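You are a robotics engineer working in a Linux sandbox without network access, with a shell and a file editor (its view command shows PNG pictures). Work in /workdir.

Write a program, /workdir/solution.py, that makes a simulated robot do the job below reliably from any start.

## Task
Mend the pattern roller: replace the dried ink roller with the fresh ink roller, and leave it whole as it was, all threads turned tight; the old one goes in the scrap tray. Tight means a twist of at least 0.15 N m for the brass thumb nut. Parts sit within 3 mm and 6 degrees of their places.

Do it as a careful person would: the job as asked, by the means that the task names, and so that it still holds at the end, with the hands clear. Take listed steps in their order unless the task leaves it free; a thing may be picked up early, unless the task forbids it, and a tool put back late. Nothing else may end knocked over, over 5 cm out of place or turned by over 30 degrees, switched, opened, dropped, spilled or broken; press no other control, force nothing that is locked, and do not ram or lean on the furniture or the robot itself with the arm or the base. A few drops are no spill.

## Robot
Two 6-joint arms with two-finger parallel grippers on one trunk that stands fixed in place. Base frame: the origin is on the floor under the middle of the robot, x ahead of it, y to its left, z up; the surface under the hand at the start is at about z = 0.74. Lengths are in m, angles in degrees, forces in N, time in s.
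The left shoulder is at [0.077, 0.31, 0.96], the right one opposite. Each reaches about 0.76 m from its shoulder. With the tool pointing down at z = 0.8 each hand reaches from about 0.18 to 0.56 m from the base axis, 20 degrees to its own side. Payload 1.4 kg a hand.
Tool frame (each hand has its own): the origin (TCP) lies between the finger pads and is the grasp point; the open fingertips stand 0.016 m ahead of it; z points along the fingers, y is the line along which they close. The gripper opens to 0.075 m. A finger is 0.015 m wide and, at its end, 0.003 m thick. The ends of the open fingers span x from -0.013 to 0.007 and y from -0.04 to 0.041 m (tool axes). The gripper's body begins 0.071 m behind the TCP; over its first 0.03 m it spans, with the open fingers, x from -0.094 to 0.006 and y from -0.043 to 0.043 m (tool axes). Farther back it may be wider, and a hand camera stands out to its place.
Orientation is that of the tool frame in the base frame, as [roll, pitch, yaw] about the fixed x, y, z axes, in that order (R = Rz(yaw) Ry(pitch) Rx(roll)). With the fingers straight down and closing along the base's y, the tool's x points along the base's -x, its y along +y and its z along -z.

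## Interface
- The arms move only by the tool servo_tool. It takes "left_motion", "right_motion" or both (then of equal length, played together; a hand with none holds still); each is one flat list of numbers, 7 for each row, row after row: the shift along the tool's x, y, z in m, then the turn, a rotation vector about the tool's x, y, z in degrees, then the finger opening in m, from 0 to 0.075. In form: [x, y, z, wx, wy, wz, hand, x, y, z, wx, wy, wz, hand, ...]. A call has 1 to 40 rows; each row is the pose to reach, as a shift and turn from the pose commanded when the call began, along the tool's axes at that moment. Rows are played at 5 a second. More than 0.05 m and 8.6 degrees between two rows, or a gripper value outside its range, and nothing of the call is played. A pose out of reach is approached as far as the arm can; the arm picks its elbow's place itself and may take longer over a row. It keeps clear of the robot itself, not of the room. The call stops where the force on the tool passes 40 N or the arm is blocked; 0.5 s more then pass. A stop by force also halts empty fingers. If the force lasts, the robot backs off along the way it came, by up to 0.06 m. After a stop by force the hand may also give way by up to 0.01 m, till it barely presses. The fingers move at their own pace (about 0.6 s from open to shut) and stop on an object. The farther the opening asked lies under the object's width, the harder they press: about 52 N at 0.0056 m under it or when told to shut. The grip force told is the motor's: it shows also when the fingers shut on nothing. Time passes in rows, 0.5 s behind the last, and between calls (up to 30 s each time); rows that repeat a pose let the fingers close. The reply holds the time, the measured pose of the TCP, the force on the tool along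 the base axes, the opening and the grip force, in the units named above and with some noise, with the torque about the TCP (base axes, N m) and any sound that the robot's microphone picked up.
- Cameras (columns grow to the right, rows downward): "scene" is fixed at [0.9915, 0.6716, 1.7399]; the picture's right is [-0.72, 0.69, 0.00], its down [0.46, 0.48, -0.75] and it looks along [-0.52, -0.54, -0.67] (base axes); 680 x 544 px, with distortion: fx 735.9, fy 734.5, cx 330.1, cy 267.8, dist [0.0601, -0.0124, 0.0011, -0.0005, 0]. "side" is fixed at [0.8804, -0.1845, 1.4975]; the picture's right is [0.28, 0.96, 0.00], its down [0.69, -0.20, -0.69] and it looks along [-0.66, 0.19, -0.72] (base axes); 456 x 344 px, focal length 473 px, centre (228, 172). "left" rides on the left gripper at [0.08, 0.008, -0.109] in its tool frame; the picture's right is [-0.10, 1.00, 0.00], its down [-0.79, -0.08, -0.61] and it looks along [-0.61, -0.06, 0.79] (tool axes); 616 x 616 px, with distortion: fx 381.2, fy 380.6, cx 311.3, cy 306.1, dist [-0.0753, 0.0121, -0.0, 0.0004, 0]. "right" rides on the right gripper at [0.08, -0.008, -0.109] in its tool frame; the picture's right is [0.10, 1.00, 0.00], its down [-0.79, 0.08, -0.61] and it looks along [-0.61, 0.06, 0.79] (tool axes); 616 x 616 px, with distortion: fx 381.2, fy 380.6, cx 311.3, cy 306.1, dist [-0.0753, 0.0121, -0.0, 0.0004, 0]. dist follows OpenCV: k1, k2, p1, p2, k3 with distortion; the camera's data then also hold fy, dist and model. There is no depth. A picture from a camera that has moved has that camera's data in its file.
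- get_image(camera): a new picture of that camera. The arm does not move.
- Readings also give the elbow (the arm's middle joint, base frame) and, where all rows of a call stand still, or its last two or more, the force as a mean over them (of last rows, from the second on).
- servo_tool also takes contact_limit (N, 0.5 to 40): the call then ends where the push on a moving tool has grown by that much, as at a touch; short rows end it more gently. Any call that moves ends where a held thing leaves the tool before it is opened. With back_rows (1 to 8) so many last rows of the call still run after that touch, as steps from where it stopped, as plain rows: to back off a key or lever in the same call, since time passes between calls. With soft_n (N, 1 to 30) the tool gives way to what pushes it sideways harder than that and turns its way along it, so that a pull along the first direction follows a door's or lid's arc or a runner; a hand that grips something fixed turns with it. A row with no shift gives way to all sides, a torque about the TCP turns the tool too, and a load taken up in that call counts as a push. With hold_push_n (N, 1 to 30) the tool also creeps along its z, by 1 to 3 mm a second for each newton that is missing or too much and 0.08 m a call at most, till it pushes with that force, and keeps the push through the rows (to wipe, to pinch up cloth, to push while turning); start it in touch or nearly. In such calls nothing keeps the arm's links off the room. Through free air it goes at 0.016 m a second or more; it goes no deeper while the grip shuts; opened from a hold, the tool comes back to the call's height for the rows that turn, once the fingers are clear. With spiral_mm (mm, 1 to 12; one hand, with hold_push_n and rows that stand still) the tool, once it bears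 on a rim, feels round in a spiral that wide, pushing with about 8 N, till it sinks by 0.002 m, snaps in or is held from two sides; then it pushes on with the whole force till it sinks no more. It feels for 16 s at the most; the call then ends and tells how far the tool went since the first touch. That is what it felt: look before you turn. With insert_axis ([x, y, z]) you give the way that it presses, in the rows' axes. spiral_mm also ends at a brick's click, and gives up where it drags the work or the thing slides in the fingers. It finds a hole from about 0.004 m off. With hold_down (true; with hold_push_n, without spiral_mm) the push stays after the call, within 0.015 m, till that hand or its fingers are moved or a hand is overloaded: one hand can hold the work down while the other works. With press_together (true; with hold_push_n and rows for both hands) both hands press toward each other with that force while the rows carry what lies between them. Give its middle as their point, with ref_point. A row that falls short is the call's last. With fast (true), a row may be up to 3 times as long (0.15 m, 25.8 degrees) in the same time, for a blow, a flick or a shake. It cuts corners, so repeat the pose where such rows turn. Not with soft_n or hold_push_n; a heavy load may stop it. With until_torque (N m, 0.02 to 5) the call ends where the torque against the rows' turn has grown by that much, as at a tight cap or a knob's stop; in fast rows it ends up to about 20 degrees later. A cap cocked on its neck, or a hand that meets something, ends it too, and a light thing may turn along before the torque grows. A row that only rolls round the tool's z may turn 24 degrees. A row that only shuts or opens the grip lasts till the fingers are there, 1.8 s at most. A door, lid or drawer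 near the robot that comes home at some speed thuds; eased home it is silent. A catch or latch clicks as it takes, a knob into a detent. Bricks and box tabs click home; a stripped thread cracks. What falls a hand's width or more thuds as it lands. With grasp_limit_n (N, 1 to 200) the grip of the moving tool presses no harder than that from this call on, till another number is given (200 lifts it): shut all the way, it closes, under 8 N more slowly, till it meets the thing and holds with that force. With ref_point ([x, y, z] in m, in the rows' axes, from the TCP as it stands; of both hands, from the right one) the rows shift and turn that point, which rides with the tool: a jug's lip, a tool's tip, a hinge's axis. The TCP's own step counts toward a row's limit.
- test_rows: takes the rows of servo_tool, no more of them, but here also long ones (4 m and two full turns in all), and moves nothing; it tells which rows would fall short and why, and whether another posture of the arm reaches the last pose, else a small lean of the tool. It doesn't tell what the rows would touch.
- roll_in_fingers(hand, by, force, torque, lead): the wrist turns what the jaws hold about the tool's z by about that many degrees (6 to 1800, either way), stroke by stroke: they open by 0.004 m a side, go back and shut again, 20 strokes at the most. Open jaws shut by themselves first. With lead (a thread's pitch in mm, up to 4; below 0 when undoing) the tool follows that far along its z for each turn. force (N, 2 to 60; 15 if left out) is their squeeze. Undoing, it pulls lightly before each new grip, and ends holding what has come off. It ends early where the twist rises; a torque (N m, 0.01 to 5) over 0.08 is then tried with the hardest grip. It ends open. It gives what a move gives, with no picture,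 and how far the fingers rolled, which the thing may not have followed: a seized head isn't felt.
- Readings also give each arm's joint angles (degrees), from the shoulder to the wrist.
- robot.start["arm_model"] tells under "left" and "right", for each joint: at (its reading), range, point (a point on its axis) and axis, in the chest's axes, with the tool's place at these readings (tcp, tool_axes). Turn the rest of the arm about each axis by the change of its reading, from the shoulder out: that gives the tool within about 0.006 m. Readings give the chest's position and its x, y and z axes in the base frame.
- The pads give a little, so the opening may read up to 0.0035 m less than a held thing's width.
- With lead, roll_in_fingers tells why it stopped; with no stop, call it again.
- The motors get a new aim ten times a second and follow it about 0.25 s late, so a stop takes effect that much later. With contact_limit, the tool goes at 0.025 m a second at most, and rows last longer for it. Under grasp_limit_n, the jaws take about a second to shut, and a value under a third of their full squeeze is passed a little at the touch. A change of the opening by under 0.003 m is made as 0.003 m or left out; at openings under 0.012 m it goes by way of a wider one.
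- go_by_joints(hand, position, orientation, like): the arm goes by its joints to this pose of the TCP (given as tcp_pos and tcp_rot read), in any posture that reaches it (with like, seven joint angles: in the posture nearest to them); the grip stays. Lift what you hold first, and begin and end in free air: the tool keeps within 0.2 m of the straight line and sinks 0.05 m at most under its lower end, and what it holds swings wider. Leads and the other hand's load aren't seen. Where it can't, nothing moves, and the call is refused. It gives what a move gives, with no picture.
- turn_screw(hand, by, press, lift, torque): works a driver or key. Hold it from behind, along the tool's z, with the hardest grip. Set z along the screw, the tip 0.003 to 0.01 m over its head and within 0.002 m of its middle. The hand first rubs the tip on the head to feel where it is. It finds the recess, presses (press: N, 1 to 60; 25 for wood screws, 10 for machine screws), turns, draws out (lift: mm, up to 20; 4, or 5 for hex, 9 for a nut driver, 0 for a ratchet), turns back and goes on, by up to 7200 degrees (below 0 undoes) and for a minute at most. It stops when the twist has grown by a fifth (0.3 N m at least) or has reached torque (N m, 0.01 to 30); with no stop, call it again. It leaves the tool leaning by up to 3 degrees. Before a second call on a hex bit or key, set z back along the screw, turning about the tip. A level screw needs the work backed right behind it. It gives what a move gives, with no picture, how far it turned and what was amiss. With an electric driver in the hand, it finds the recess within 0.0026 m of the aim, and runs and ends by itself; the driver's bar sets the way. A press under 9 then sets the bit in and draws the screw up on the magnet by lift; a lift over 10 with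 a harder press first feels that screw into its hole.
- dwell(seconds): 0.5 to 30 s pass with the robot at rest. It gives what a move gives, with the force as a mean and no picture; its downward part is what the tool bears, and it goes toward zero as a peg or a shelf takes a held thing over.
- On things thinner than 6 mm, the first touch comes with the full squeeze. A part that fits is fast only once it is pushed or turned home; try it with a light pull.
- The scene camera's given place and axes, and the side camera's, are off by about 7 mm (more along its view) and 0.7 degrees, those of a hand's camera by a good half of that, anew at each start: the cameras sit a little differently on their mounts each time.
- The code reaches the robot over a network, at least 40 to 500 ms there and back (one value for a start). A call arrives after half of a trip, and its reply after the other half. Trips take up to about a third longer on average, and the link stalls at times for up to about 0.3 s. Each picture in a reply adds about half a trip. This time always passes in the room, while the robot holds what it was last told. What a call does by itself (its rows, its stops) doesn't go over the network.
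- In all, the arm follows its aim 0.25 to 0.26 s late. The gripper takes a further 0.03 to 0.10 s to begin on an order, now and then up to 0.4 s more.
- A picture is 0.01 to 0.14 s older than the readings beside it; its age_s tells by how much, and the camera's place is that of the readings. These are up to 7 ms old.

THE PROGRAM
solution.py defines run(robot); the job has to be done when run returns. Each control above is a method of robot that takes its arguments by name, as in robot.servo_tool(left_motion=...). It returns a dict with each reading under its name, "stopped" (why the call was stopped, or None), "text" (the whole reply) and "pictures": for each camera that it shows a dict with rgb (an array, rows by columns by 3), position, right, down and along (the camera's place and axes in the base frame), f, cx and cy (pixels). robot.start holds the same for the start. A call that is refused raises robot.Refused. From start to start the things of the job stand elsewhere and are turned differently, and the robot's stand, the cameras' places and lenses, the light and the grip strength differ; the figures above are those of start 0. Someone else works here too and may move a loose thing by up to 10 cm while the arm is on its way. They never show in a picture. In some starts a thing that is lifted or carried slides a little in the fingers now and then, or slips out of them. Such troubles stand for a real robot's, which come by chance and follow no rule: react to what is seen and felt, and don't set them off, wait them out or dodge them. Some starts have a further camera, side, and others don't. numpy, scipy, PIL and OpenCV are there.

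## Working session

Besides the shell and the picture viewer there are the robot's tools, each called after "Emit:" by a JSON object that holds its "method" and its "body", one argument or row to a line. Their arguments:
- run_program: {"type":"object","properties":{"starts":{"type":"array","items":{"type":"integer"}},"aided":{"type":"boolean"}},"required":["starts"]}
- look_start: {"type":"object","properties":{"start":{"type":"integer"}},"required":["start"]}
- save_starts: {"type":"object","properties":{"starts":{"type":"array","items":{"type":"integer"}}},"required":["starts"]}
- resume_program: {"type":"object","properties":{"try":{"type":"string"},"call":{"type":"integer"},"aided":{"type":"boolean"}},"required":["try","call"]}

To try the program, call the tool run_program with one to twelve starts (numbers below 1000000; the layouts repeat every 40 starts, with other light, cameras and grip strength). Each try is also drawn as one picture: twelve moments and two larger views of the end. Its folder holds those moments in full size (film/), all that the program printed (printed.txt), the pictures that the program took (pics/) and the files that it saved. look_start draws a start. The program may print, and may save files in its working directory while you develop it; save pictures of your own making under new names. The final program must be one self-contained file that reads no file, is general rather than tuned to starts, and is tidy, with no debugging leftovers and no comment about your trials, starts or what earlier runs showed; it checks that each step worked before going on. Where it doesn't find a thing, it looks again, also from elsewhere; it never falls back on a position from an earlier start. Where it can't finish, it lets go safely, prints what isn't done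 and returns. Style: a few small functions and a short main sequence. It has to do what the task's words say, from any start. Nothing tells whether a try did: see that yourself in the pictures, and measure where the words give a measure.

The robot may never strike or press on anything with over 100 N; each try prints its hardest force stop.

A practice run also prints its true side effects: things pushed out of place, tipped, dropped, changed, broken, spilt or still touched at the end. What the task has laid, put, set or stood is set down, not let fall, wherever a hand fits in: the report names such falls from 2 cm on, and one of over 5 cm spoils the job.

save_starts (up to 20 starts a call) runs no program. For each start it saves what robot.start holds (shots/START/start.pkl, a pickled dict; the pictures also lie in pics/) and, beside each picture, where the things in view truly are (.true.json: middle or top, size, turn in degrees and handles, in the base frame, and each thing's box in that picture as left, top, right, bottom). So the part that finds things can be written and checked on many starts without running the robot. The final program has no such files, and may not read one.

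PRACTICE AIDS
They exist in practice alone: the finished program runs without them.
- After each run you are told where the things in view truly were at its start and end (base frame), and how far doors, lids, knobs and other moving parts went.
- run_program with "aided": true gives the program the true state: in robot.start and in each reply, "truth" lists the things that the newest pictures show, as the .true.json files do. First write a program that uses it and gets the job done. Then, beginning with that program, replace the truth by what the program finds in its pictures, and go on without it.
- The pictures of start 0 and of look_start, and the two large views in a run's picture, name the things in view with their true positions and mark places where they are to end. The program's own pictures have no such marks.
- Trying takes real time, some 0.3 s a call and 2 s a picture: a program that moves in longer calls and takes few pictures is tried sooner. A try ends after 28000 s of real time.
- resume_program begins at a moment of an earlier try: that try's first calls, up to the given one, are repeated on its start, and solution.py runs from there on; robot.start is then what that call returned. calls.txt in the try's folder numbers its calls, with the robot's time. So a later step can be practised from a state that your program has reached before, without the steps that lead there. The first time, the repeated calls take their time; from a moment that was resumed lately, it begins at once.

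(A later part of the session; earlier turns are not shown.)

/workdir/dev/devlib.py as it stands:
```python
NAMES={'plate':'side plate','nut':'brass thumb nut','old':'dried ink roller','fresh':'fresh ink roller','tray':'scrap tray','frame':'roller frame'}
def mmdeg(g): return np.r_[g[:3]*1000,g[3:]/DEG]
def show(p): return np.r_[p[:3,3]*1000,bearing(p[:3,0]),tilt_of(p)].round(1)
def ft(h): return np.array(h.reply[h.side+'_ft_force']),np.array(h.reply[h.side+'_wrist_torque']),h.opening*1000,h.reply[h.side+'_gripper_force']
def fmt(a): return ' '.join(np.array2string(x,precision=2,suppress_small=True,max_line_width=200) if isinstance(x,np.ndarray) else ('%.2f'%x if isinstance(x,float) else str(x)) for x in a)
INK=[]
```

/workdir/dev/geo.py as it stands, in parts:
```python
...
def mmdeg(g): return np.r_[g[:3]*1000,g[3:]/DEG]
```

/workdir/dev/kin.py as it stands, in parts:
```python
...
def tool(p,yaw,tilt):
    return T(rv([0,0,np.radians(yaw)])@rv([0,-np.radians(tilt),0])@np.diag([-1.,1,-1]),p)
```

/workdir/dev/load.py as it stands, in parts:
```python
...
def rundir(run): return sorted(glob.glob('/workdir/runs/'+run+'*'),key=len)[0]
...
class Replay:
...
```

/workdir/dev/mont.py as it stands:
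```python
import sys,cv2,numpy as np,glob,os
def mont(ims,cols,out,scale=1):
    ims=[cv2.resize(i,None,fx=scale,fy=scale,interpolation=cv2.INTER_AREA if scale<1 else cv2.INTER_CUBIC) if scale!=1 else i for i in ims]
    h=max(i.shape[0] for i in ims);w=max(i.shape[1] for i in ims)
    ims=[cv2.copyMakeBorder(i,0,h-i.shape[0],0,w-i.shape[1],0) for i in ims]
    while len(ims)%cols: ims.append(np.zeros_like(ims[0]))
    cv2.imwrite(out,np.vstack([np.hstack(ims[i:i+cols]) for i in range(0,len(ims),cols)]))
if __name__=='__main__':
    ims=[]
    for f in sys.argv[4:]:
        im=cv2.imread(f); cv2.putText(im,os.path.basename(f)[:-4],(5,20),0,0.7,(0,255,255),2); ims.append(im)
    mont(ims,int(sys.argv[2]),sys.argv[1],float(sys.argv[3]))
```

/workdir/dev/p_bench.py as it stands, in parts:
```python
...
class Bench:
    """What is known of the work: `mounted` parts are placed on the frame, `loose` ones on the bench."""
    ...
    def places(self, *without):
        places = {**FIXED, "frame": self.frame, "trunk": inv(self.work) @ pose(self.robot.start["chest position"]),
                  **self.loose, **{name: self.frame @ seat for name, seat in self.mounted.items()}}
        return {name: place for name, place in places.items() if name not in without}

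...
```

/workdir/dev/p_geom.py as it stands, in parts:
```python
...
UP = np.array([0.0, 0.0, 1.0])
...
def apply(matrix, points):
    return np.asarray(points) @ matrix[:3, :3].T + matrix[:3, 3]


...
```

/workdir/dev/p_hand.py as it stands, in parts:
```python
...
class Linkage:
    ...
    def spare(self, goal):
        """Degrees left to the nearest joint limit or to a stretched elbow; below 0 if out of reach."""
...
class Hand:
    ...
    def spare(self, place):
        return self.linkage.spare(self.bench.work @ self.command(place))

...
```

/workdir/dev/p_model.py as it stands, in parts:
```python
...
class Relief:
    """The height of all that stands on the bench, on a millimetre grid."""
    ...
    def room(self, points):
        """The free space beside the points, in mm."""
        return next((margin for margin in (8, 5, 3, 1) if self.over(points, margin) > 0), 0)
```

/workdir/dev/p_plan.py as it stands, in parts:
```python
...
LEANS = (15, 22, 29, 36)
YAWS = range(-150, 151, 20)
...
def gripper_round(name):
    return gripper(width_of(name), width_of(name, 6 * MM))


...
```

```bash
cd /workdir; cat dev/t15.py dev/t31.py dev/load.py; ls runs/020_start61; cat dev/sum.py
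```

```text
from load import *
LOG=[]
import load; load.note=lambda *a: LOG.append(fmt(a))
for s in map(int,sys.argv[1:]):
    st,T,W=shot(s); t0=time.time(); LOG.clear()
    b=Bench(Replay(st)); b.work=W; b.robot.get_image=lambda camera:st; pic=b.overlook('scene'); o=[]
    for n in('fresh','tray'):
        if not b.spot(pic,n): o.append(n+' UNSEEN'); t=T[NAMES[n]]; b.loose[n]=standing(apply(inv(W),t['centre']),t['yaw']+90,t['tilt'])
    def mv(n,goals):
        p=choose(b,n,goals,[])
        if p is None: o.append(n+':NONE'); return
        b.mounted.pop(n,0); b.loose[n]=p.goal; o.append('%s:%s%d/%d>%d/%d%s%s%s'%(n[0],p.hand.side[0],p.way.yaw,p.way.lean,round(yaw_of(p.put)),p.way.last_lean,'@%d,%d'%tuple(p.goal[:2,3]*1000) if len(goals)>1 else '','a%d'%p.way.askew if p.way.askew else '',LOG[-1].split()[-1].replace(',','')))
    h,l,(a,c)=choose_strokes(b); o.append('%s%d:%d..%d'%(h.side[0],l,a,c))
    b.mounted['nut']=raised(SEATS['nut'],.006)
    mv('nut',resting_places(b,'nut')); mv('plate',resting_places(b,'plate')); mv('old',[pose(b.loose['tray'][:3,3]+UP*.005)])
    if tilt_of(b.loose['fresh'])>6: mv('fresh',resting_places(b,'fresh'))
    mv('fresh',[SEATS['fresh']]); mv('plate',[SEATS['plate']]); mv('nut',[raised(SEATS['nut'],.006)])
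    o.append(''.join('yn'[choose_view(b,np.array([-.05,0,0]),[h])[0] is None] for h in b.hands))
    print(s,' '.join(o),'%.0fs'%(time.time()-t0),flush=True)
from load import *
import sys
def setup(run,c):
    L=calls(run); K=pickle.load(open(rundir(run)+'/kept.pkl','rb')); R=Replay(L[0][2]); b=Bench(R); k=[k for k in K if k['call']==c][0]
    b.work,b.frame,b.mounted,b.loose=k['work'],k['frame'],dict(k['mounted']),dict(k['loose'])
    h=b.hands[k['side']=='right']; h.reply=[l[2] for l in L[:c] if l[0]!='get_image'][-1]; h.mount=k['mount']; h.error=gap(k['tcp'],k['read']); h.checked=h.read; h.load=k['load']; h.hold=k['hold']
    R.next=L[c][2]['pictures'][k['side']]; return b,h,b.look(h)
if __name__=='__main__':
  for arg in sys.argv[1:]:
    run,c,n=arg.split(':'); b,h,pic=setup(run,int(c)); b.loose.pop(n,None); _m=b.measure; rows=[]
    def m(p,name,guess,*a):
        r=_m(p,name,guess,*a)
        if r[0]: rows.append('%.2f@%d'%(r[0],tilt_of(r[1])))
        else: rows.append('-')
        return r
    b.measure=m; b.spot(pic,n); print(arg,' '.join(rows), show(b.loose[n]) if n in b.loose else None)
import sys,pickle,glob,os,json,time
sys.path.insert(0,'/workdir/dev')
for _p in('geom','track','model','hand','bench','plan'):
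    if os.path.exists('/workdir/dev/p_%s.py'%_p): exec(compile(open('/workdir/dev/p_%s.py'%_p).read(),'p_%s.py'%_p,'exec'))
exec(open('/workdir/dev/devlib.py').read())
VERBOSE=[0]
def note(*a):
    if VERBOSE[0]: print(fmt(a))
def truth(*a): return ''
def keep(*a): pass
from mont import mont
np.set_printoptions(precision=2,suppress=True,linewidth=170)
def rgb(f): return cv2.imread(f)[...,::-1].copy()
def rundir(run): return sorted(glob.glob('/workdir/runs/'+run+'*'),key=len)[0]
def calls(run):
    """the log with the pictures put back"""
    d=rundir(run)
    L=pickle.load(open(d+'/log.pkl','rb')); fs=sorted(glob.glob(d+'/pics/*.png'),key=lambda f:int(os.path.basename(f).split('_')[0]))
    n=sum(1 for c in L if c[0]=='get_image'); later=fs[len(fs)-n:]; k=0
    for name,kw,r in L:
        if name=='get_image':
            assert kw['camera'] in later[k]; r['pictures'][kw['camera']]['file']=later[k]; k+=1
    for c,p in L[0][2]['pictures'].items(): p['file']=d+'/pics/000_%s.png'%c
    return L
def data(p): return {**p,'rgb':rgb(p['file'])}
def draw(pic,fit=None,outline=None,s=2):
    im=cv2.resize(pic.rgb[...,::-1].astype(np.uint8),None,fx=s,fy=s,interpolation=cv2.INTER_CUBIC)
    for f in (fit if isinstance(fit,list) else [fit] if fit else []):
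        o=f.outline
        if not hasattr(f,'found') or len(f.found)!=len(o.pixels): continue
        for p,ok in zip(o.pixels,f.found): cv2.circle(im,tuple(((p+.5)*s-.5).round().astype(int).tolist()),1,(0,255,0) if ok else (255,0,255),-1)
    if outline is not None:
        for p in outline.pixels: cv2.circle(im,tuple(((p+.5)*s-.5).round().astype(int).tolist()),1,(255,0,0),-1)
    return im
def shot(s):
    st=pickle.load(open('/workdir/shots/%d/start.pkl'%s,'rb')); T={}
    for c in st['pictures']: T.update({t['name']:t for t in json.load(open('/workdir/shots/%d/pics/000_%s.true.json'%(s,c)))['things']})
    c=T['pattern roller board']['centre']; return st,T,pose([c[0]+.06,c[1]+.051,.749])
class Replay:
    def __init__(s,start): s.start=start; s.next=None
    def get_image(s,camera): return {'pictures':{camera:data(s.next)}}
calls.txt
film.png
kept.pkl
log.pkl
notes.txt
printed.txt
solution.py
import sys,glob,re
# short digest of runs: python3 sum.py 015
for d in sorted(glob.glob('/workdir/runs/'+sys.argv[1]+'*')):
    try: N=open(d+'/notes.txt').read().split('\n')
    except Exception: print(d,'no notes'); continue
    print('==',d.split('/')[-1],N[-2][:30],'|',open(d+'/printed.txt').read().strip().replace('\n',' ')[:250])
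    out=[];al=0;st=0;bl=0
    for l in N:
        w=l.split()
        if len(w)<3: continue
        k=w[2]
        if k=='align': al+=1
        if k=='BLIND': out.append('BLIND@'+w[0])
        if k=='stroke': st+=1
        elif k in('plan','tight') and st: out.append('%dstrokes'%st); st=0
        if k=='plan': out.append('\n  %s %s %s%s'%(w[0],w[3],w[4][0],re.sub(r'\s+',' ',l[l.index('['):l.index(']')+1])))
        if k=='lowered': out.append('al%d>z%s'%(al,l[l.index('[')+1:l.index(']')].split()[2])); al=0
        if k in('SLIP','SOUND'): out.append(' '.join(w[2:8])+'@'+w[0])
        if k=='short' and 'as much as was asked' not in l and 'torque grew' not in l: out.append('SHORT@'+w[0]+l[l.index('['):][:90])
        if k=='down' and float(w[-3] if 'T(' in l else w[-1])>3: out.append('high')
        if k=='gripped' and float(w[-2])<20: out.append('EMPTY')
        if k=='spot': out.append('spot:'+w[3])
        if k=='tight': out.append(' '.join(w[2:]))
        if k=='lifted?' and float(l[l.index('[')+1:l.index(']')].split()[1])>3.5: out.append('lift%.0f/%.1f'%tuple(map(float,l[l.index('[')+1:l.index(']')].split()[1:])))
        if k=='load':
            m=[float(x) for x in l[l.index('[')+1:l.index(']')].split()]
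            if max(float(w[4]),float(w[5]))>.55 and (max(map(abs,m[:3]))>1 or abs(m[4])>2): out.append('slid(%.1f %.1f %.1f)@%s'%(m[0],m[2],m[4],w[0]))
    print('  '+' '.join(out))
```

```bash
cd /workdir/dev; cat > t40.py <<'E'
from load import *
def state(run,c):
    d=rundir(run); L=pickle.load(open(d+'/log.pkl','rb')); K=pickle.load(open(d+'/kept.pkl','rb')); R=Replay(L[0][2]); b=Bench(R); k=[k for k in K if k['call']<=c][-1]
    b.work,b.frame,b.mounted,b.loose=k['work'],k['frame'],dict(k['mounted']),dict(k['loose'])
    for h,d in zip(b.hands,k['hands']):
        h.__dict__.update(d); h.reply=[l[2] for l in L[:c] if l[0]!='get_image'][-1]
    return b
if __name__=='__main__':
  for c in (190,216):
    b=state('020_start61',c); print(b.work[:3,3],{n:show(p) for n,p in b.loose.items()})
    relief=Relief(b.places('old'))
    for h in b.hands:
        print(h.side,mmdeg(h.error))
        for nm,pt in(('tray',b.loose['tray'][:3,3]+UP*.005),('old',b.places()['old'][:3,3])):
          for lean in (0,8,*LEANS,43):
            print(nm,lean,' '.join('%3d/%d'%(h.spare(tool(pt+UP*.015,y,lean)),relief.room(apply(tool(pt+UP*.003,y,lean),gripper_round('old')))) for y in YAWS))
E
python3 t40.py
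```

```text
[0.52 0.07 0.75] {'fresh': array([ -74.2, -109.9,   12.7,   68.3,    0. ]), 'tray': array([121.3, 355.6,  26.5,  86.1,  34.5]), 'nut': array([-57.7,  62.5,   5. ,  32.5,   0. ]), 'plate': array([-88.9, -18.8,  11.9,  -0. ,   0.5])}
left [-0.82 24.18 -3.21  3.31  0.92  2.12]
tray 0  -1/0  -1/0  -1/0  -1/0  -1/0  -1/0  -1/0  -1/0  -1/0  -1/0  -1/0  -1/0  -1/0  -1/0  -1/0  -1/0
tray 8  -1/0  -1/0  -1/0  -1/0  -1/0  -1/0  -1/0  -1/0  -1/0  -1/0  -1/0  -1/0  -1/0  -1/0  -1/0  -1/0
tray 15  -1/0  -1/0  -1/0  -1/0  -1/0  -1/0  -1/0  -1/0  -1/0  -1/0  -1/0  -1/0  -1/0  -1/0  -1/0  -1/0
tray 22  -1/0  -1/0  -1/0  -1/0  -1/0  -1/0  -1/0  -1/0  -1/0  -1/0  -1/0  -1/0  -1/0  -1/0  -1/0  -1/0
tray 29  -1/0  -1/0  -1/0  -1/0  -1/0  -1/0  -1/0   6/0   9/0   7/0  -1/0  -1/0  -1/0  -1/0  -1/0  -1/0
tray 36  -1/0  -1/0  -1/0  -1/0  -1/0  -1/0   8/0  16/0  19/0  17/0  11/0  -1/0  -1/0  -1/0  -1/0  -1/0
tray 43  -1/0  -1/0  -1/0  -1/0  -1/0  -1/0  16/0  23/0  25/0  24/0  18/0   3/0  -1/0  -1/0  -1/0  -1/0
old 0  -1/0   2/0   3/3  -1/8  -1/3  -1/0  -1/0  -1/0  -1/0  -1/0  -1/0   7/0   7/3  -1/0  -1/0  -1/0
old 8  -1/0  -1/0   6/3   4/8   3/3   2/0   1/0   1/0   2/0   3/0   5/0   6/0   4/5  -1/0  -1/0  -1/0
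old 15  -1/0  -1/0   7/3  10/8  13/1  14/0  15/0  15/0  14/0  12/0   9/0   5/1  -1/5  -1/1  -1/0  -1/0
old 22  -1/0  -1/0   7/1  15/8  19/1  22/0  23/0  23/0  21/0  17/0  11/0   2/1  -1/5  -1/1  -1/0  -1/0
old 29  -1/0  -1/0   7/1  18/8  24/1  28/0  29/0  29/0  26/0  21/0  13/0  -1/1  -1/8  -1/1  -1/0  -1/0
old 36  -1/0  -1/0   6/0  21/8  28/0  33/0  35/0  34/0  31/0  25/0  14/0  -1/3  -1/8  -1/3  -1/0  -1/0
old 43  -1/0  -1/0   4/0  23/3  32/0  37/0  39/0  38/0  35/0  27/0  15/0  -1/3  -1/0  -1/1  -1/0  -1/0
right [ 4.46  9.84 -7.49 -0.15  2.15 -3.49]
tray 0  -1/0  -1/0  -1/0  -1/0  -1/0  -1/0  -1/0  -1/0  -1/0  -1/0  -1/0  -1/0  -1/0  -1/0  -1/0  -1/0
tray 8  -1/0  -1/0  -1/0  -1/0  -1/0  -1/0  -1/0  -1/0  -1/0  -1/0  -1/0  -1/0  -1/0  -1/0  -1/0  -1/0
tray 15  -1/0  -1/0  -1/0  -1/0  -1/0  -1/0  -1/0  -1/0  -1/0  -1/0  -1/0  -1/0  -1/0  -1/0  -1/0  -1/0
tray 22  -1/0  -1/0  -1/0  -1/0  -1/0  -1/0  -1/0  -1/0  -1/0  -1/0  -1/0  -1/0  -1/0  -1/0  -1/0  -1/0
tray 29  -1/0  -1/0  -1/0  -1/0  -1/0  -1/0  -1/0  -1/0  -1/0  -1/0  -1/0  -1/0  -1/0  -1/0  -1/0  -1/0
tray 36  -1/0  -1/0  -1/0  -1/0  -1/0  -1/0  -1/0  -1/0  -1/0  -1/0  -1/0  -1/0  -1/0  -1/0  -1/0  -1/0
tray 43  -1/0  -1/0  -1/0  -1/0  -1/0  -1/0  -1/0  -1/0  -1/0  -1/0  -1/0  -1/0  -1/0  -1/0  -1/0  -1/0
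old 0  -1/0  -1/0  -1/3  -1/8  -1/3  -1/0  -1/0  -1/0  -1/0  -1/0  -1/0  -1/0  -1/3  -1/0  -1/0  -1/0
old 8  -1/0  -1/0  -1/3  -1/8  -1/3  -1/0  -1/0  -1/0  -1/0  -1/0  -1/0  -1/0  -1/5  -1/0  -1/0  -1/0
old 15  -1/0  -1/0  -1/3  -1/8  -1/1  -1/0  -1/0  -1/0  -1/0  -1/0  -1/0  -1/1  -1/5  -1/1  -1/0  -1/0
old 22  -1/0  -1/0  -1/1  -1/8  -1/1  -1/0  -1/0  -1/0   1/0   5/0   4/0  -3/1  -1/5  -1/1  -1/0  -1/0
old 29  -1/0  -1/0  -1/1  -1/8  -1/1  -1/0  -1/0   7/0  14/0  16/0  16/0  12/1   1/8  -1/1  -1/0  -1/0
old 36  -1/0  -1/0  -1/0  -1/8  -1/0  -1/0  -1/0  15/0  21/0  24/0  23/0  19/3  10/8  -1/3  -1/0  -1/0
old 43  -1/0  -1/0  -1/0  -1/3  -1/0  -1/0   2/0  20/0  27/0  30/0  29/0  25/3  15/0  -1/1  -1/0  -1/0
[0.52 0.07 0.75] {'fresh': array([ -74.2, -109.9,   12.7,   68.3,    0. ]), 'tray': array([121.3, 355.6,  26.5,  86.1,  34.5]), 'nut': array([-57.7,  62.5,   5. ,  32.5,   0. ]), 'plate': array([-89.1, -19.3,  10.7,   0.1,   0. ]), 'old': array([-39.3, 110.1,  13.4,  51.7,   0.1])}
left [ 1.13 23.74 -2.75  2.89  1.88  1.85]
tray 0  -1/0  -1/0  -1/0  -1/0  -1/0  -1/0  -1/0  -1/0  -1/0  -1/0  -1/0  -1/0  -1/0  -1/0  -1/0  -1/0
tray 8  -1/0  -1/0  -1/0  -1/0  -1/0  -1/0  -1/0  -1/0  -1/0  -1/0  -1/0  -1/0  -1/0  -1/0  -1/0  -1/0
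tray 15  -1/0  -1/0  -1/0  -1/0  -1/0  -1/0  -1/0  -1/0  -1/0  -1/0  -1/0  -1/0  -1/0  -1/0  -1/0  -1/0
tray 22  -1/0  -1/0  -1/0  -1/0  -1/0  -1/0  -1/0  -1/0  -1/0  -1/0  -1/0  -1/0  -1/0  -1/0  -1/0  -1/0
tray 29  -1/0  -1/0  -1/0  -1/0  -1/0  -1/0  -2/0   9/0  11/0  10/0   2/0  -1/0  -1/0  -1/0  -1/0  -1/0
tray 36  -1/0  -1/0  -1/0  -1/0  -1/0  -1/0  11/0  18/0  20/0  19/0  13/0  -1/0  -1/0  -1/0  -1/0  -1/0
tray 43  -1/0  -1/0  -1/0  -1/0  -1/0  -1/0  17/0  24/0  27/0  25/0  20/0   6/0  -1/0  -1/0  -1/0  -1/0
old 0  -1/8  -1/8  13/8  27/8  24/8  22/8  20/8  20/8  21/8  23/8  25/8  28/8  18/8  -1/8  -1/8  -1/8
old 8  -1/8  -1/8  10/8  29/8  28/8  28/8  28/8  28/8  28/8  28/8  29/8  29/8  15/8  -1/8  -1/8  -1/8
old 15  -1/8  -1/8   7/8  28/8  32/8  33/8  33/8  33/8  33/8  32/8  31/8  29/8  12/8  -1/8  -1/8  -1/8
old 22  -1/8  -1/8   3/8  25/8  35/8  37/8  38/8  38/8  38/8  36/8  33/8  29/8   8/8  -1/8  -1/8  -1/8
old 29  -1/8  -1/8   0/8  23/8  37/8  41/8  43/8  43/8  42/8  39/8  35/8  26/8   4/8  -1/8  -1/8  -1/8
old 36  -1/8  -1/8  -1/8  21/8  40/8  44/8  47/8  47/8  46/8  42/8  36/8  23/8   0/8  -1/3  -1/8  -1/8
old 43  -1/8  -1/8  -1/8  18/8  42/8  47/8  47/8  46/8  49/8  45/8  37/8  19/5  -1/8  -1/0  -1/8  -1/8
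right [ 4.46  9.84 -7.49 -0.15  2.15 -3.49]
tray 0  -1/0  -1/0  -1/0  -1/0  -1/0  -1/0  -1/0  -1/0  -1/0  -1/0  -1/0  -1/0  -1/0  -1/0  -1/0  -1/0
tray 8  -1/0  -1/0  -1/0  -1/0  -1/0  -1/0  -1/0  -1/0  -1/0  -1/0  -1/0  -1/0  -1/0  -1/0  -1/0  -1/0
tray 15  -1/0  -1/0  -1/0  -1/0  -1/0  -1/0  -1/0  -1/0  -1/0  -1/0  -1/0  -1/0  -1/0  -1/0  -1/0  -1/0
tray 22  -1/0  -1/0  -1/0  -1/0  -1/0  -1/0  -1/0  -1/0  -1/0  -1/0  -1/0  -1/0  -1/0  -1/0  -1/0  -1/0
tray 29  -1/0  -1/0  -1/0  -1/0  -1/0  -1/0  -1/0  -1/0  -1/0  -1/0  -1/0  -1/0  -1/0  -1/0  -1/0  -1/0
tray 36  -1/0  -1/0  -1/0  -1/0  -1/0  -1/0  -1/0  -1/0  -1/0  -1/0  -1/0  -1/0  -1/0  -1/0  -1/0  -1/0
tray 43  -1/0  -1/0  -1/0  -1/0  -1/0  -1/0  -1/0  -1/0  -1/0  -1/0  -1/0  -1/0  -1/0  -1/0  -1/0  -1/0
old 0  -1/8  -1/8  -1/8  -1/8  -1/8  -1/8  -1/8  -1/8  -1/8  -1/8  -1/8  -1/8  -1/8  -1/8  -1/8  -1/8
old 8  -1/8  -1/8  -1/8  -1/8  -1/8  -1/8  -1/8  -1/8  -1/8  -1/8  -1/8  -1/8  -1/8  -1/8  -1/8  -1/8
old 15  -1/8  -1/8  -1/8  -1/8  -1/8  -1/8  -1/8  -1/8  -1/8  -1/8  -1/8  -1/8  -1/8  -1/8  -1/8  -1/8
old 22  -1/8  -1/8  -1/8  -1/8  -1/8  -1/8  -1/8  -1/8  -1/8  -1/8  -1/8  -1/8  -1/8  -1/8  -1/8  -1/8
old 29  -1/8  -1/8  -1/8  -1/8  -1/8  -1/8  -1/8  -1/8  -1/8  -1/8  -1/8  -1/8  -1/8  -1/8  -1/8  -1/8
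old 36  -1/8  -1/8  -1/8  -1/8  -1/8  -1/8  -1/8  -1/8  -1/8   9/8  10/8   6/8  -1/8  -1/3  -1/8  -1/8
old 43  -1/8  -1/8  -1/8  -1/8  -1/8  -1/8  -1/8  -1/8  10/8  18/8  19/8  16/5   4/8  -1/0  -1/8  -1/8
```

```bash
cd /workdir; grep -n 'tray' runs/020_start61/notes.txt | cut -c1-170 | head -20; head -30 runs/020_start61/notes.txt | cut -c1-170; cat dev/p_track.py
```

```text
77:139 273s    spot tray 0.88 [121.3 355.6  26.5  86.1  34.5] T(-75,-216,12 -90/0)
111:165 314s    track tray 0.95 [122.4 353.4  29.   84.8  35.5] T(-75,-216,12 -90/0)
141:190 355s    track tray 0.93 [122.2 353.5  29.1  84.8  35.6] T(-75,-216,12 -90/0)
175:216 394s    track tray 0.90 [122.6 353.1  29.   84.9  35.5] T(-75,-216,12 -90/0)
201:235 427s    track tray 0.88 [122.9 353.2  28.9  84.8  35.3] T(-75,-216,12 -90/0)
227:254 456s    track tray 0.86 [122.8 353.3  28.9  84.6  35.2] T(-75,-216,12 -90/0)
253:275 492s    track tray 0.86 [122.2 353.   28.9  84.8  35.3] T(-75,-216,12 -90/0)
279:294 524s    track tray 0.84 [122.7 354.9  27.7  86.   34.6] T(-75,-216,12 -90/0)
305:314 559s    track tray 0.90 [122.9 352.9  28.7  84.8  35.3] T(-75,-216,12 -90/0)
331:333 590s    track tray 0.88 [122.5 353.1  28.9  84.8  35.4] T(-75,-216,12 -90/0)
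357:352 621s    track tray 0.90 [123.  352.9  29.   84.8  35.5] T(-75,-216,12 -90/0)
383:373 655s    track tray 0.90 [123.1 352.8  29.   84.8  35.4] T(-75,-216,12 -90/0)
409:392 689s    track tray 0.93 [122.7 353.   29.   84.6  35.3] T(-75,-216,12 -90/0)
435:411 721s    track tray 0.86 [123.1 354.5  27.5  85.7  34.5] T(-75,-216,12 -90/0)
461:430 751s    track tray 0.85 [122.  354.4  28.   85.6  34.9] T(-75,-216,12 -90/0)
487:452 787s    track tray 0.88 [123.1 352.8  28.9  84.7  35.3] T(-75,-216,12 -90/0)
513:471 821s    track tray 0.90 [122.5 353.3  29.2  84.8  35.8] T(-75,-216,12 -90/0)
  0   0s board 0.73
  3   8s calibrate left 0.99 [-4.66  6.28  0.16 -0.16  0.11  0.17]
  4   8s board 0.86
  5   8s    fit 1.00 0.87 878
  5   8s look left [ 3.96 19.61 -3.15  2.47 -0.45  1.74] pinch [-38.86  33.31 139.4 ] frame [ 0.15  0.16 -0.  ]
  8  21s calibrate right 0.82 [-1.53  1.43 -2.17  0.14 -0.1  -0.1 ]
  9  21s board 0.77
 10  21s    fit 1.00 0.83 735
 10  21s look right [ 4.46  9.84 -7.49 -0.15  2.15 -3.49] pinch [-90.23  12.54 110.46] frame [0.3  0.1  0.16]
 10  21s    spot fresh 0.98 [ -74.2 -109.9   12.7   68.3    0. ] T(-74,-109,13 -150/0)
 10  21s strokes left 29 [-100.   40.]
 14  37s    fit 3 0.75 640
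 14  37s look left [ 4.05 20.07 -1.06  1.09 -1.67  1.95] pinch [  1.19 -45.17  86.92] frame [0.17 0.07 0.  ]
 17  41s    fit 1.35 0.72 636
 17  41s look left [ 4.27 19.93 -1.38  1.1  -1.81  1.92] pinch [  0.67 -44.75  65.4 ] frame [0.21 0.11 0.06]
 19  44s    fit 1.92 0.74 714
 19  44s look left [-0.44 18.05 -2.97  0.73 -0.1   2.22] pinch [ -5.29 -44.9   59.24] frame [0.22 0.35 0.14]
 21  47s    fit 1.97 0.84 846
 21  47s look left [-1.5  18.81 -3.8   1.84  1.2   2.46] pinch [ -0.77 -43.23  63.73] frame [ 0.14  0.33 -0.04]
 23  50s    fit 1.91 0.85 1054
 23  50s look left [-3.15 20.43 -4.4   3.39  1.1   1.74] pinch [ -0.62 -42.37  65.12] frame [-0.4   0.2  -0.06]
 23  50s errors [-3.1 20.4 -4.4  3.4  1.1  1.7] [-1.5 18.8 -3.8  1.8  1.2  2.5] [-0.4 18.1 -3.   0.7 -0.1  2.2] [ 4.3 19.9 -1.4  1.1 -1.8  1.9]
 27  60s stroke 39.29 [ 3.4 -1.6 -0.2] [-0.01  0.02 -0.02] 22.20 59.80 -> [-4.4  4.3  0.5] [-0.14  0.   -0.01] 22.20 60.20 0.39 T(0,-44,48 50/0)
 30  64s    fit 1.16 0.84 1088
 30  64s look left [-2.89 21.08 -4.64  3.34  1.11  1.85] pinch [  0.95 -43.81  56.61] frame [-0.62 -0.04 -0.25]
 33  72s stroke 39.23 [ 4.4 -1.8  1.1] [0.05 0.05 0.03] 22.60 60.60 -> [-4.3  4.   0.9] [-0.08 -0.04 -0.07] 22.60 59.70 0.77 T(0,-44,48 -171/0)
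 36  76s    fit 1.03 0.83 1066
 36  76s look left [-3.11 20.89 -4.65  3.37  1.18  1.76] pinch [ -0.03 -44.2   57.9 ] frame [-0.36 -0.5   0.08]
 41  87s stroke 39.44 [-4.5  2.7  0. ] [-0.05 -0.03  0.  ] 22.20 60.20 -> [-2.7  2.9  0.1] [-0.08 -0.02 -0.08] 22.20 60.00 1.16 T(0,-45,48 -32/1)
 44  91s    fit 1.02 0.86 1097
# ---------------------------------------------------------------- fitting shapes to pictures

class Solid:
    """A convex shape. `paint` holds up to three weightings of log(r, g, b) that make it stand out by about 1."""

    def __init__(self, points, paint=None, weight=1.0, hollow=False):
        self.points, self.paint, self.weight, self.hollow = np.array(points, float), paint, weight, hollow
        self.faces = np.unique(ConvexHull(self.points).equations.round(7), axis=0)
        random = np.random.default_rng(0)
        ends, share = self.points[random.integers(len(points), size=(2, 200))], random.random((200, 1))
        self.cloud = np.vstack([self.points, ends[0] * share + ends[1] * (1 - share)])

    def rim(self, place, eye):
        """Pairs of corner numbers round the outline, as seen from above."""
        rays = apply(place, self.points) - eye
        flat = rays[:, :2] / np.maximum(-rays[:, 2:], MM)
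        ring = ConvexHull(flat).vertices
        return np.c_[ring, np.roll(ring, -1)]

    def hides(self, place, eye, points):
        eye, points = apply(inv(place), eye), apply(inv(place), points)
        depth = points @ self.faces[:, :3].T + self.faces[:, 3] + 0.3 * MM
        rate = (eye - points) @ self.faces[:, :3].T + 1e-12
        cross = -depth / rate
        enter = np.where(rate < 0, cross, 0).max(1)
        return np.maximum(enter, 0) < np.where(rate > 0, cross, 1).min(1)


class Picture:
    """One picture with its lens; `place` is the camera's pose in the frame one works in."""

    def __init__(self, data):
        self.rgb = data["rgb"].astype(np.float32)
        self.log = np.log(cv2.GaussianBlur(self.rgb, (0, 0), 0.8) + 12)
        self.focus = np.array([data["f"], data.get("fy", data["f"])])
        self.centre = np.array([data["cx"], data["cy"]])
        self.dist = np.array(data.get("dist", np.zeros(5)), float)
        axes = np.array([data["right"], data["down"], data["along"]]).T
        self.place = pose(data["position"], Rotation.from_matrix(axes).as_matrix())
        self.free = np.ones(self.rgb.shape[:2], np.uint8)

    def pixels(self, points):
        local = apply(inv(self.place), points)
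        x, y = np.moveaxis(local[..., :2] / np.maximum(local[..., 2:], MM), -1, 0).clip(-1.5, 1.5)
        k1, k2, p1, p2, k3 = self.dist
        r = x * x + y * y
        gain = 1 + r * (k1 + r * (k2 + r * k3))
        bent = [x * gain + 2 * p1 * x * y + p2 * (r + 2 * x * x),
                y * gain + p1 * (r + 2 * y * y) + 2 * p2 * x * y]
        return np.stack(bent, -1) * self.focus + self.centre

    def on_level(self, pixels, height):
        """Where the rays through these pixels meet a level plane."""
        flat = (np.reshape(pixels, (-1, 1, 2)) - self.centre) / self.focus
        flat = cv2.undistortPoints(flat, np.eye(3), self.dist).reshape(-1, 2)
        rays = np.c_[flat, np.ones(len(flat))] @ self.place[:3, :3].T
        eye = self.place[:3, 3]
        return eye + rays * ((height - eye[2]) / np.minimum(rays[:, 2], -0.02))[:, None]

    def shows(self, pixels, margin=4):
        size = np.array(self.free.shape[::-1])
        u, v = np.clip(pixels, 0, size - 1).astype(int).T
        return ((pixels > margin) & (pixels < size - 1 - margin)).all(1) & (self.free[v, u] > 0)

    def blobs(self, colour, height):
        """Middle, bearing and spread on a level plane of the largest patches of this colour."""
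        red, green, blue = np.moveaxis(self.log, -1, 0)
        tones = np.stack([red - green, blue - green, green - np.percentile(green, 75)], -1)
        for tone in np.reshape(colour[0], (-1, 3)):
            like = (norm((tones - tone) / colour[1], axis=2) < 1) & (self.free > 0)
            _, labels, stats, _ = cv2.connectedComponentsWithStats(like.astype(np.uint8))
            for label in 1 + np.argsort(-stats[1:, 4])[:12]:
                if stats[label, 4] >= 12:
                    points = self.on_level(np.argwhere(labels == label)[:, ::-1], height)
                    sizes, axes = np.linalg.eigh(np.cov(points[:, :2].T))
                    yield points.mean(0), bearing(axes[:, 1]), np.sqrt(sizes[1])

    def mask(self, points, margin=3):
        """Leaves out the part of the picture that these points span."""
        hull = cv2.convexHull(self.pixels(points).round().astype(np.int32))
        cv2.fillConvexPoly(self.free, hull, 0)
        cv2.polylines(self.free, [hull], True, 0, 2 * margin)

    @staticmethod
    def read(image, pixels):
        u, v = np.moveaxis(pixels.astype(np.float32), -1, 0)
        return cv2.remap(image, u, v, cv2.INTER_LINEAR, borderMode=cv2.BORDER_REPLICATE)


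class Outline:
    """Points along the visible outline of placed solids, with their outward normals in a picture."""

    def __init__(self, picture, solids, others=(), spacing=3.0):
        eye, rows = picture.place[:3, 3], []
        for number, (solid, place) in enumerate(solids):
            if solid.paint is None:
                continue
            pairs = solid.rim(place, eye)
            a, b = apply(place, solid.points[pairs.T])
            length = norm(b - a, axis=1) / norm((a + b) / 2 - eye, axis=1) * picture.focus[0]
            ends = np.r_[0, np.cumsum(length)]
            at = np.arange(spacing / 2, ends[-1], spacing)
            side = np.searchsorted(ends, at) - 1
            share = (at - ends[side]) / length[side]
            along = (b - a)[side]
            rows.append(np.c_[a[side] + along * share[:, None], along / norm(along, axis=1)[:, None],
                              np.tile([*np.resize(solid.paint, 9), solid.weight, number], (len(at), 1))])
        whole, rows = len(rows[0]), np.vstack(rows)
        rows = rows[picture.shows(picture.pixels(rows[:, :3]))]
        for solid, place in [*solids, *others]:
            if len(rows) and not solid.hollow:
                rows = rows[~solid.hides(place, eye, rows[:, :3])]
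        self.points, self.paint = rows[:, :3], rows[:, 6:15].reshape(-1, 3, 3)
        self.weight, self.number = rows[:, 15], rows[:, 16].astype(int)
        self.pixels, self.shown = picture.pixels(self.points), (self.number == 0).sum() / max(whole, 1)
        along = picture.pixels(self.points + rows[:, 3:6] * 1e-5) - self.pixels
        self.normal = np.c_[-along[:, 1], along[:, 0]] / (norm(along, axis=1)[:, None] + 1e-12)
        self.picture = picture

    def slopes(self, pivot):
        """How far each point moves outward, in pixels, for each part of a twist about the pivot."""
        moved = [self.picture.pixels(apply(twist(step, pivot), self.points)) for step in np.eye(6) * 1e-5]
        return np.einsum("knc,nc->nk", moved - self.pixels, self.normal) / 1e-5

    def across(self, image, offsets):
        pixels = self.pixels[:, None] + self.normal[:, None] * offsets[..., None]
        return self.picture.read(image, pixels)

    def drops(self, strip, span):
        """How much the paint falls off outward, over `span` places of a strip of log colours."""
        level = np.einsum("ntc,nkc->knt", strip, self.paint)
        return (level[..., :-span] - level[..., span:]).max(0)

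    def contrast(self, reach):
        """How much each place across the outline looks like the solid's edge, from 0 to 1."""
        offsets = np.arange(-reach - 2.0, reach + 3)
        drops, free = self.drops(self.across(self.picture.log, offsets), 4), self.across(self.picture.free, offsets)
        return (drops * free[:, :-4] * free[:, 4:] * 1.5 - 0.2).clip(0, 1)

    def edges(self):
        """The edge's offset at each point to a fraction of a pixel, and how clear that edge is."""
        offsets = np.arange(-5, 5.1, 0.5)
        strip = gaussian_filter1d(self.across(self.picture.rgb, offsets), 1.2, axis=1)
        logs, change = np.log(strip + 12), norm(strip[:, 2:] - strip[:, :-2], axis=2)
        strength = change[:, 3:-3] * (self.drops(logs, 4)[:, 2:-2] * 3).clip(0, 1)
        rows, best = np.arange(len(strip)), (strength * np.exp(-(offsets[4:-4] / 4) ** 2)).argmax(1)
        a, b, c = (change[rows, best + k] for k in (2, 3, 4))
        shift = ((a - c) / np.minimum(2 * (a - 2 * b + c), -1e-6)).clip(-1, 1)
        return offsets[best + 4] + shift * 0.5, (self.drops(logs, 8)[rows, best] * 3 - 0.5).clip(0, 1)


def search(outline, slopes, spread, reach):
    """The twist that lays the outline best on edges up to `reach` pixels away."""
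    score = outline.contrast(reach) * outline.weight[:, None]
    rows, random = np.arange(len(score)), np.random.default_rng(0)
    best, width = np.zeros((1, len(spread))), reach / 4
    bend = slopes.T @ (slopes * outline.weight[:, None]) / outline.weight.sum()
    while width > 0.8:
        smooth = np.pad(gaussian_filter1d(score, width, axis=1), ((0, 0), (1, 1)))
        root = np.linalg.cholesky(inv(bend / (1.3 * width) ** 2 + np.diag(spread ** -2.0)))
        for _ in range(3):
            tries = best[random.integers(len(best), size=300)] + random.normal(size=(300, len(spread))) @ root.T
            tries = np.vstack([best, tries])
            where = (tries @ slopes.T + reach + 1.5).clip(0, 2 * reach + 2).astype(int)
            value = smooth[rows, where].sum(1) * np.exp(-0.01 * ((tries / spread) ** 2).sum(1))
            best = tries[np.argsort(-value)[:12]]
        width /= 1.7
    return best[0]


class Fit:
    """Moves bodies till their outlines lie on a picture's edges.

    A body is (placed solids, pivot pose, spread); the first one carries the others along.
    `motions` are the results, `match` is the share of the outline that found its edge.
    """

    def __init__(self, picture, bodies, reach=0, others=()):
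        self.bodies, self.motions = bodies, [HERE] * len(bodies)
        self.owner = np.repeat(np.arange(len(bodies)), [len(body[0]) for body in bodies])
        self.spread = np.concatenate([body[2] for body in bodies]) + 1e-7
        for span, cut in [(reach, 0), (reach // 3, 0), (0, 3.0), (0, 1.8), (0, 1.2)]:
            if not cut and span < 4:
                continue
            totals = [self.motions[0]] + [self.motions[0] @ motion for motion in self.motions[1:]]
            solids = [(solid, total @ place) for total, body in zip(totals, bodies) for solid, place in body[0]]
            self.outline = outline = Outline(picture, solids, others, 4.0 if span else 2.5)
            if len(outline.points) < 8:
                self.match = self.seen = 0
                return
            slopes = np.hstack([outline.slopes(total @ body[1]) * (self.owner[outline.number, None] * k == k * k)
                                for k, (total, body) in enumerate(zip(totals, bodies))])
            steps = search(outline, slopes, self.spread, span) if span else self.refine(slopes, cut)
            self.motions = [motion @ twist(step, body[1])
                            for motion, step, body in zip(self.motions, steps.reshape(-1, 6), bodies)]

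    def refine(self, slopes, cut):
        so_far = np.concatenate([gap(inv(body[1]) @ motion @ body[1], HERE)
                                 for motion, body in zip(self.motions, self.bodies)])
        offset, clear = self.outline.edges()
        step = np.zeros(len(so_far))
        for _ in range(6):
            miss = offset - slopes @ step
            weight = self.outline.weight * clear * (1 - (miss / cut).clip(-1, 1) ** 2) ** 2
            bend = slopes.T @ (slopes * weight[:, None]) + np.diag(self.spread ** -2.0)
            step = np.linalg.solve(bend, slopes.T @ (weight * offset) - so_far / self.spread ** 2)
        self.found = (abs(miss) < 1.2) & (clear > 0.3)
        self.match, self.seen = self.found.mean(), self.found.sum()
        return step
```

Emit:
{"method": "look_start", "body": {
  "start": 61
}}

```text
clock: 0.0
left_tcp_pos: [0.3174, 0.1033, 0.9754]
left_tcp_rot: [-179.5, 0.0, 179.7]
left_ft_force: [-0.2, 0.0, 1.1]
left_wrist_torque: [-0.02, 0.02, -0.01]
left_opening: 0.0749
left_gripper_force: 0.1
left_joint angles: [33.0, 19.2, 0.0, 83.2, 77.4, 89.6, 32.7]
left_elbow: [0.15, 0.242, 1.2088]
right_tcp_pos: [0.3114, -0.1221, 0.9753]
right_tcp_rot: [179.8, 0.2, -179.8]
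right_ft_force: [-0.1, -0.5, -0.4]
right_wrist_torque: [0.01, -0.01, 0.01]
right_opening: 0.0749
right_gripper_force: 0.2
right_joint angles: [31.1, 15.7, 0.0, 87.7, 76.3, 89.9, 30.8]
right_elbow: [0.1381, -0.2529, 1.2141]
chest position: [0.0002, 0.0, 0.9599]
chest axes: [[1.0, -0.0004, 0.0], [0.0004, 1.0, 0.0], [0.0, 0.0, 1.0]]
pictures: runs/021_start61/pics/000_scene.png, runs/021_start61/pics/000_right.png, runs/021_start61/pics/000_left.png, runs/021_start61/pics/000_side.png
```

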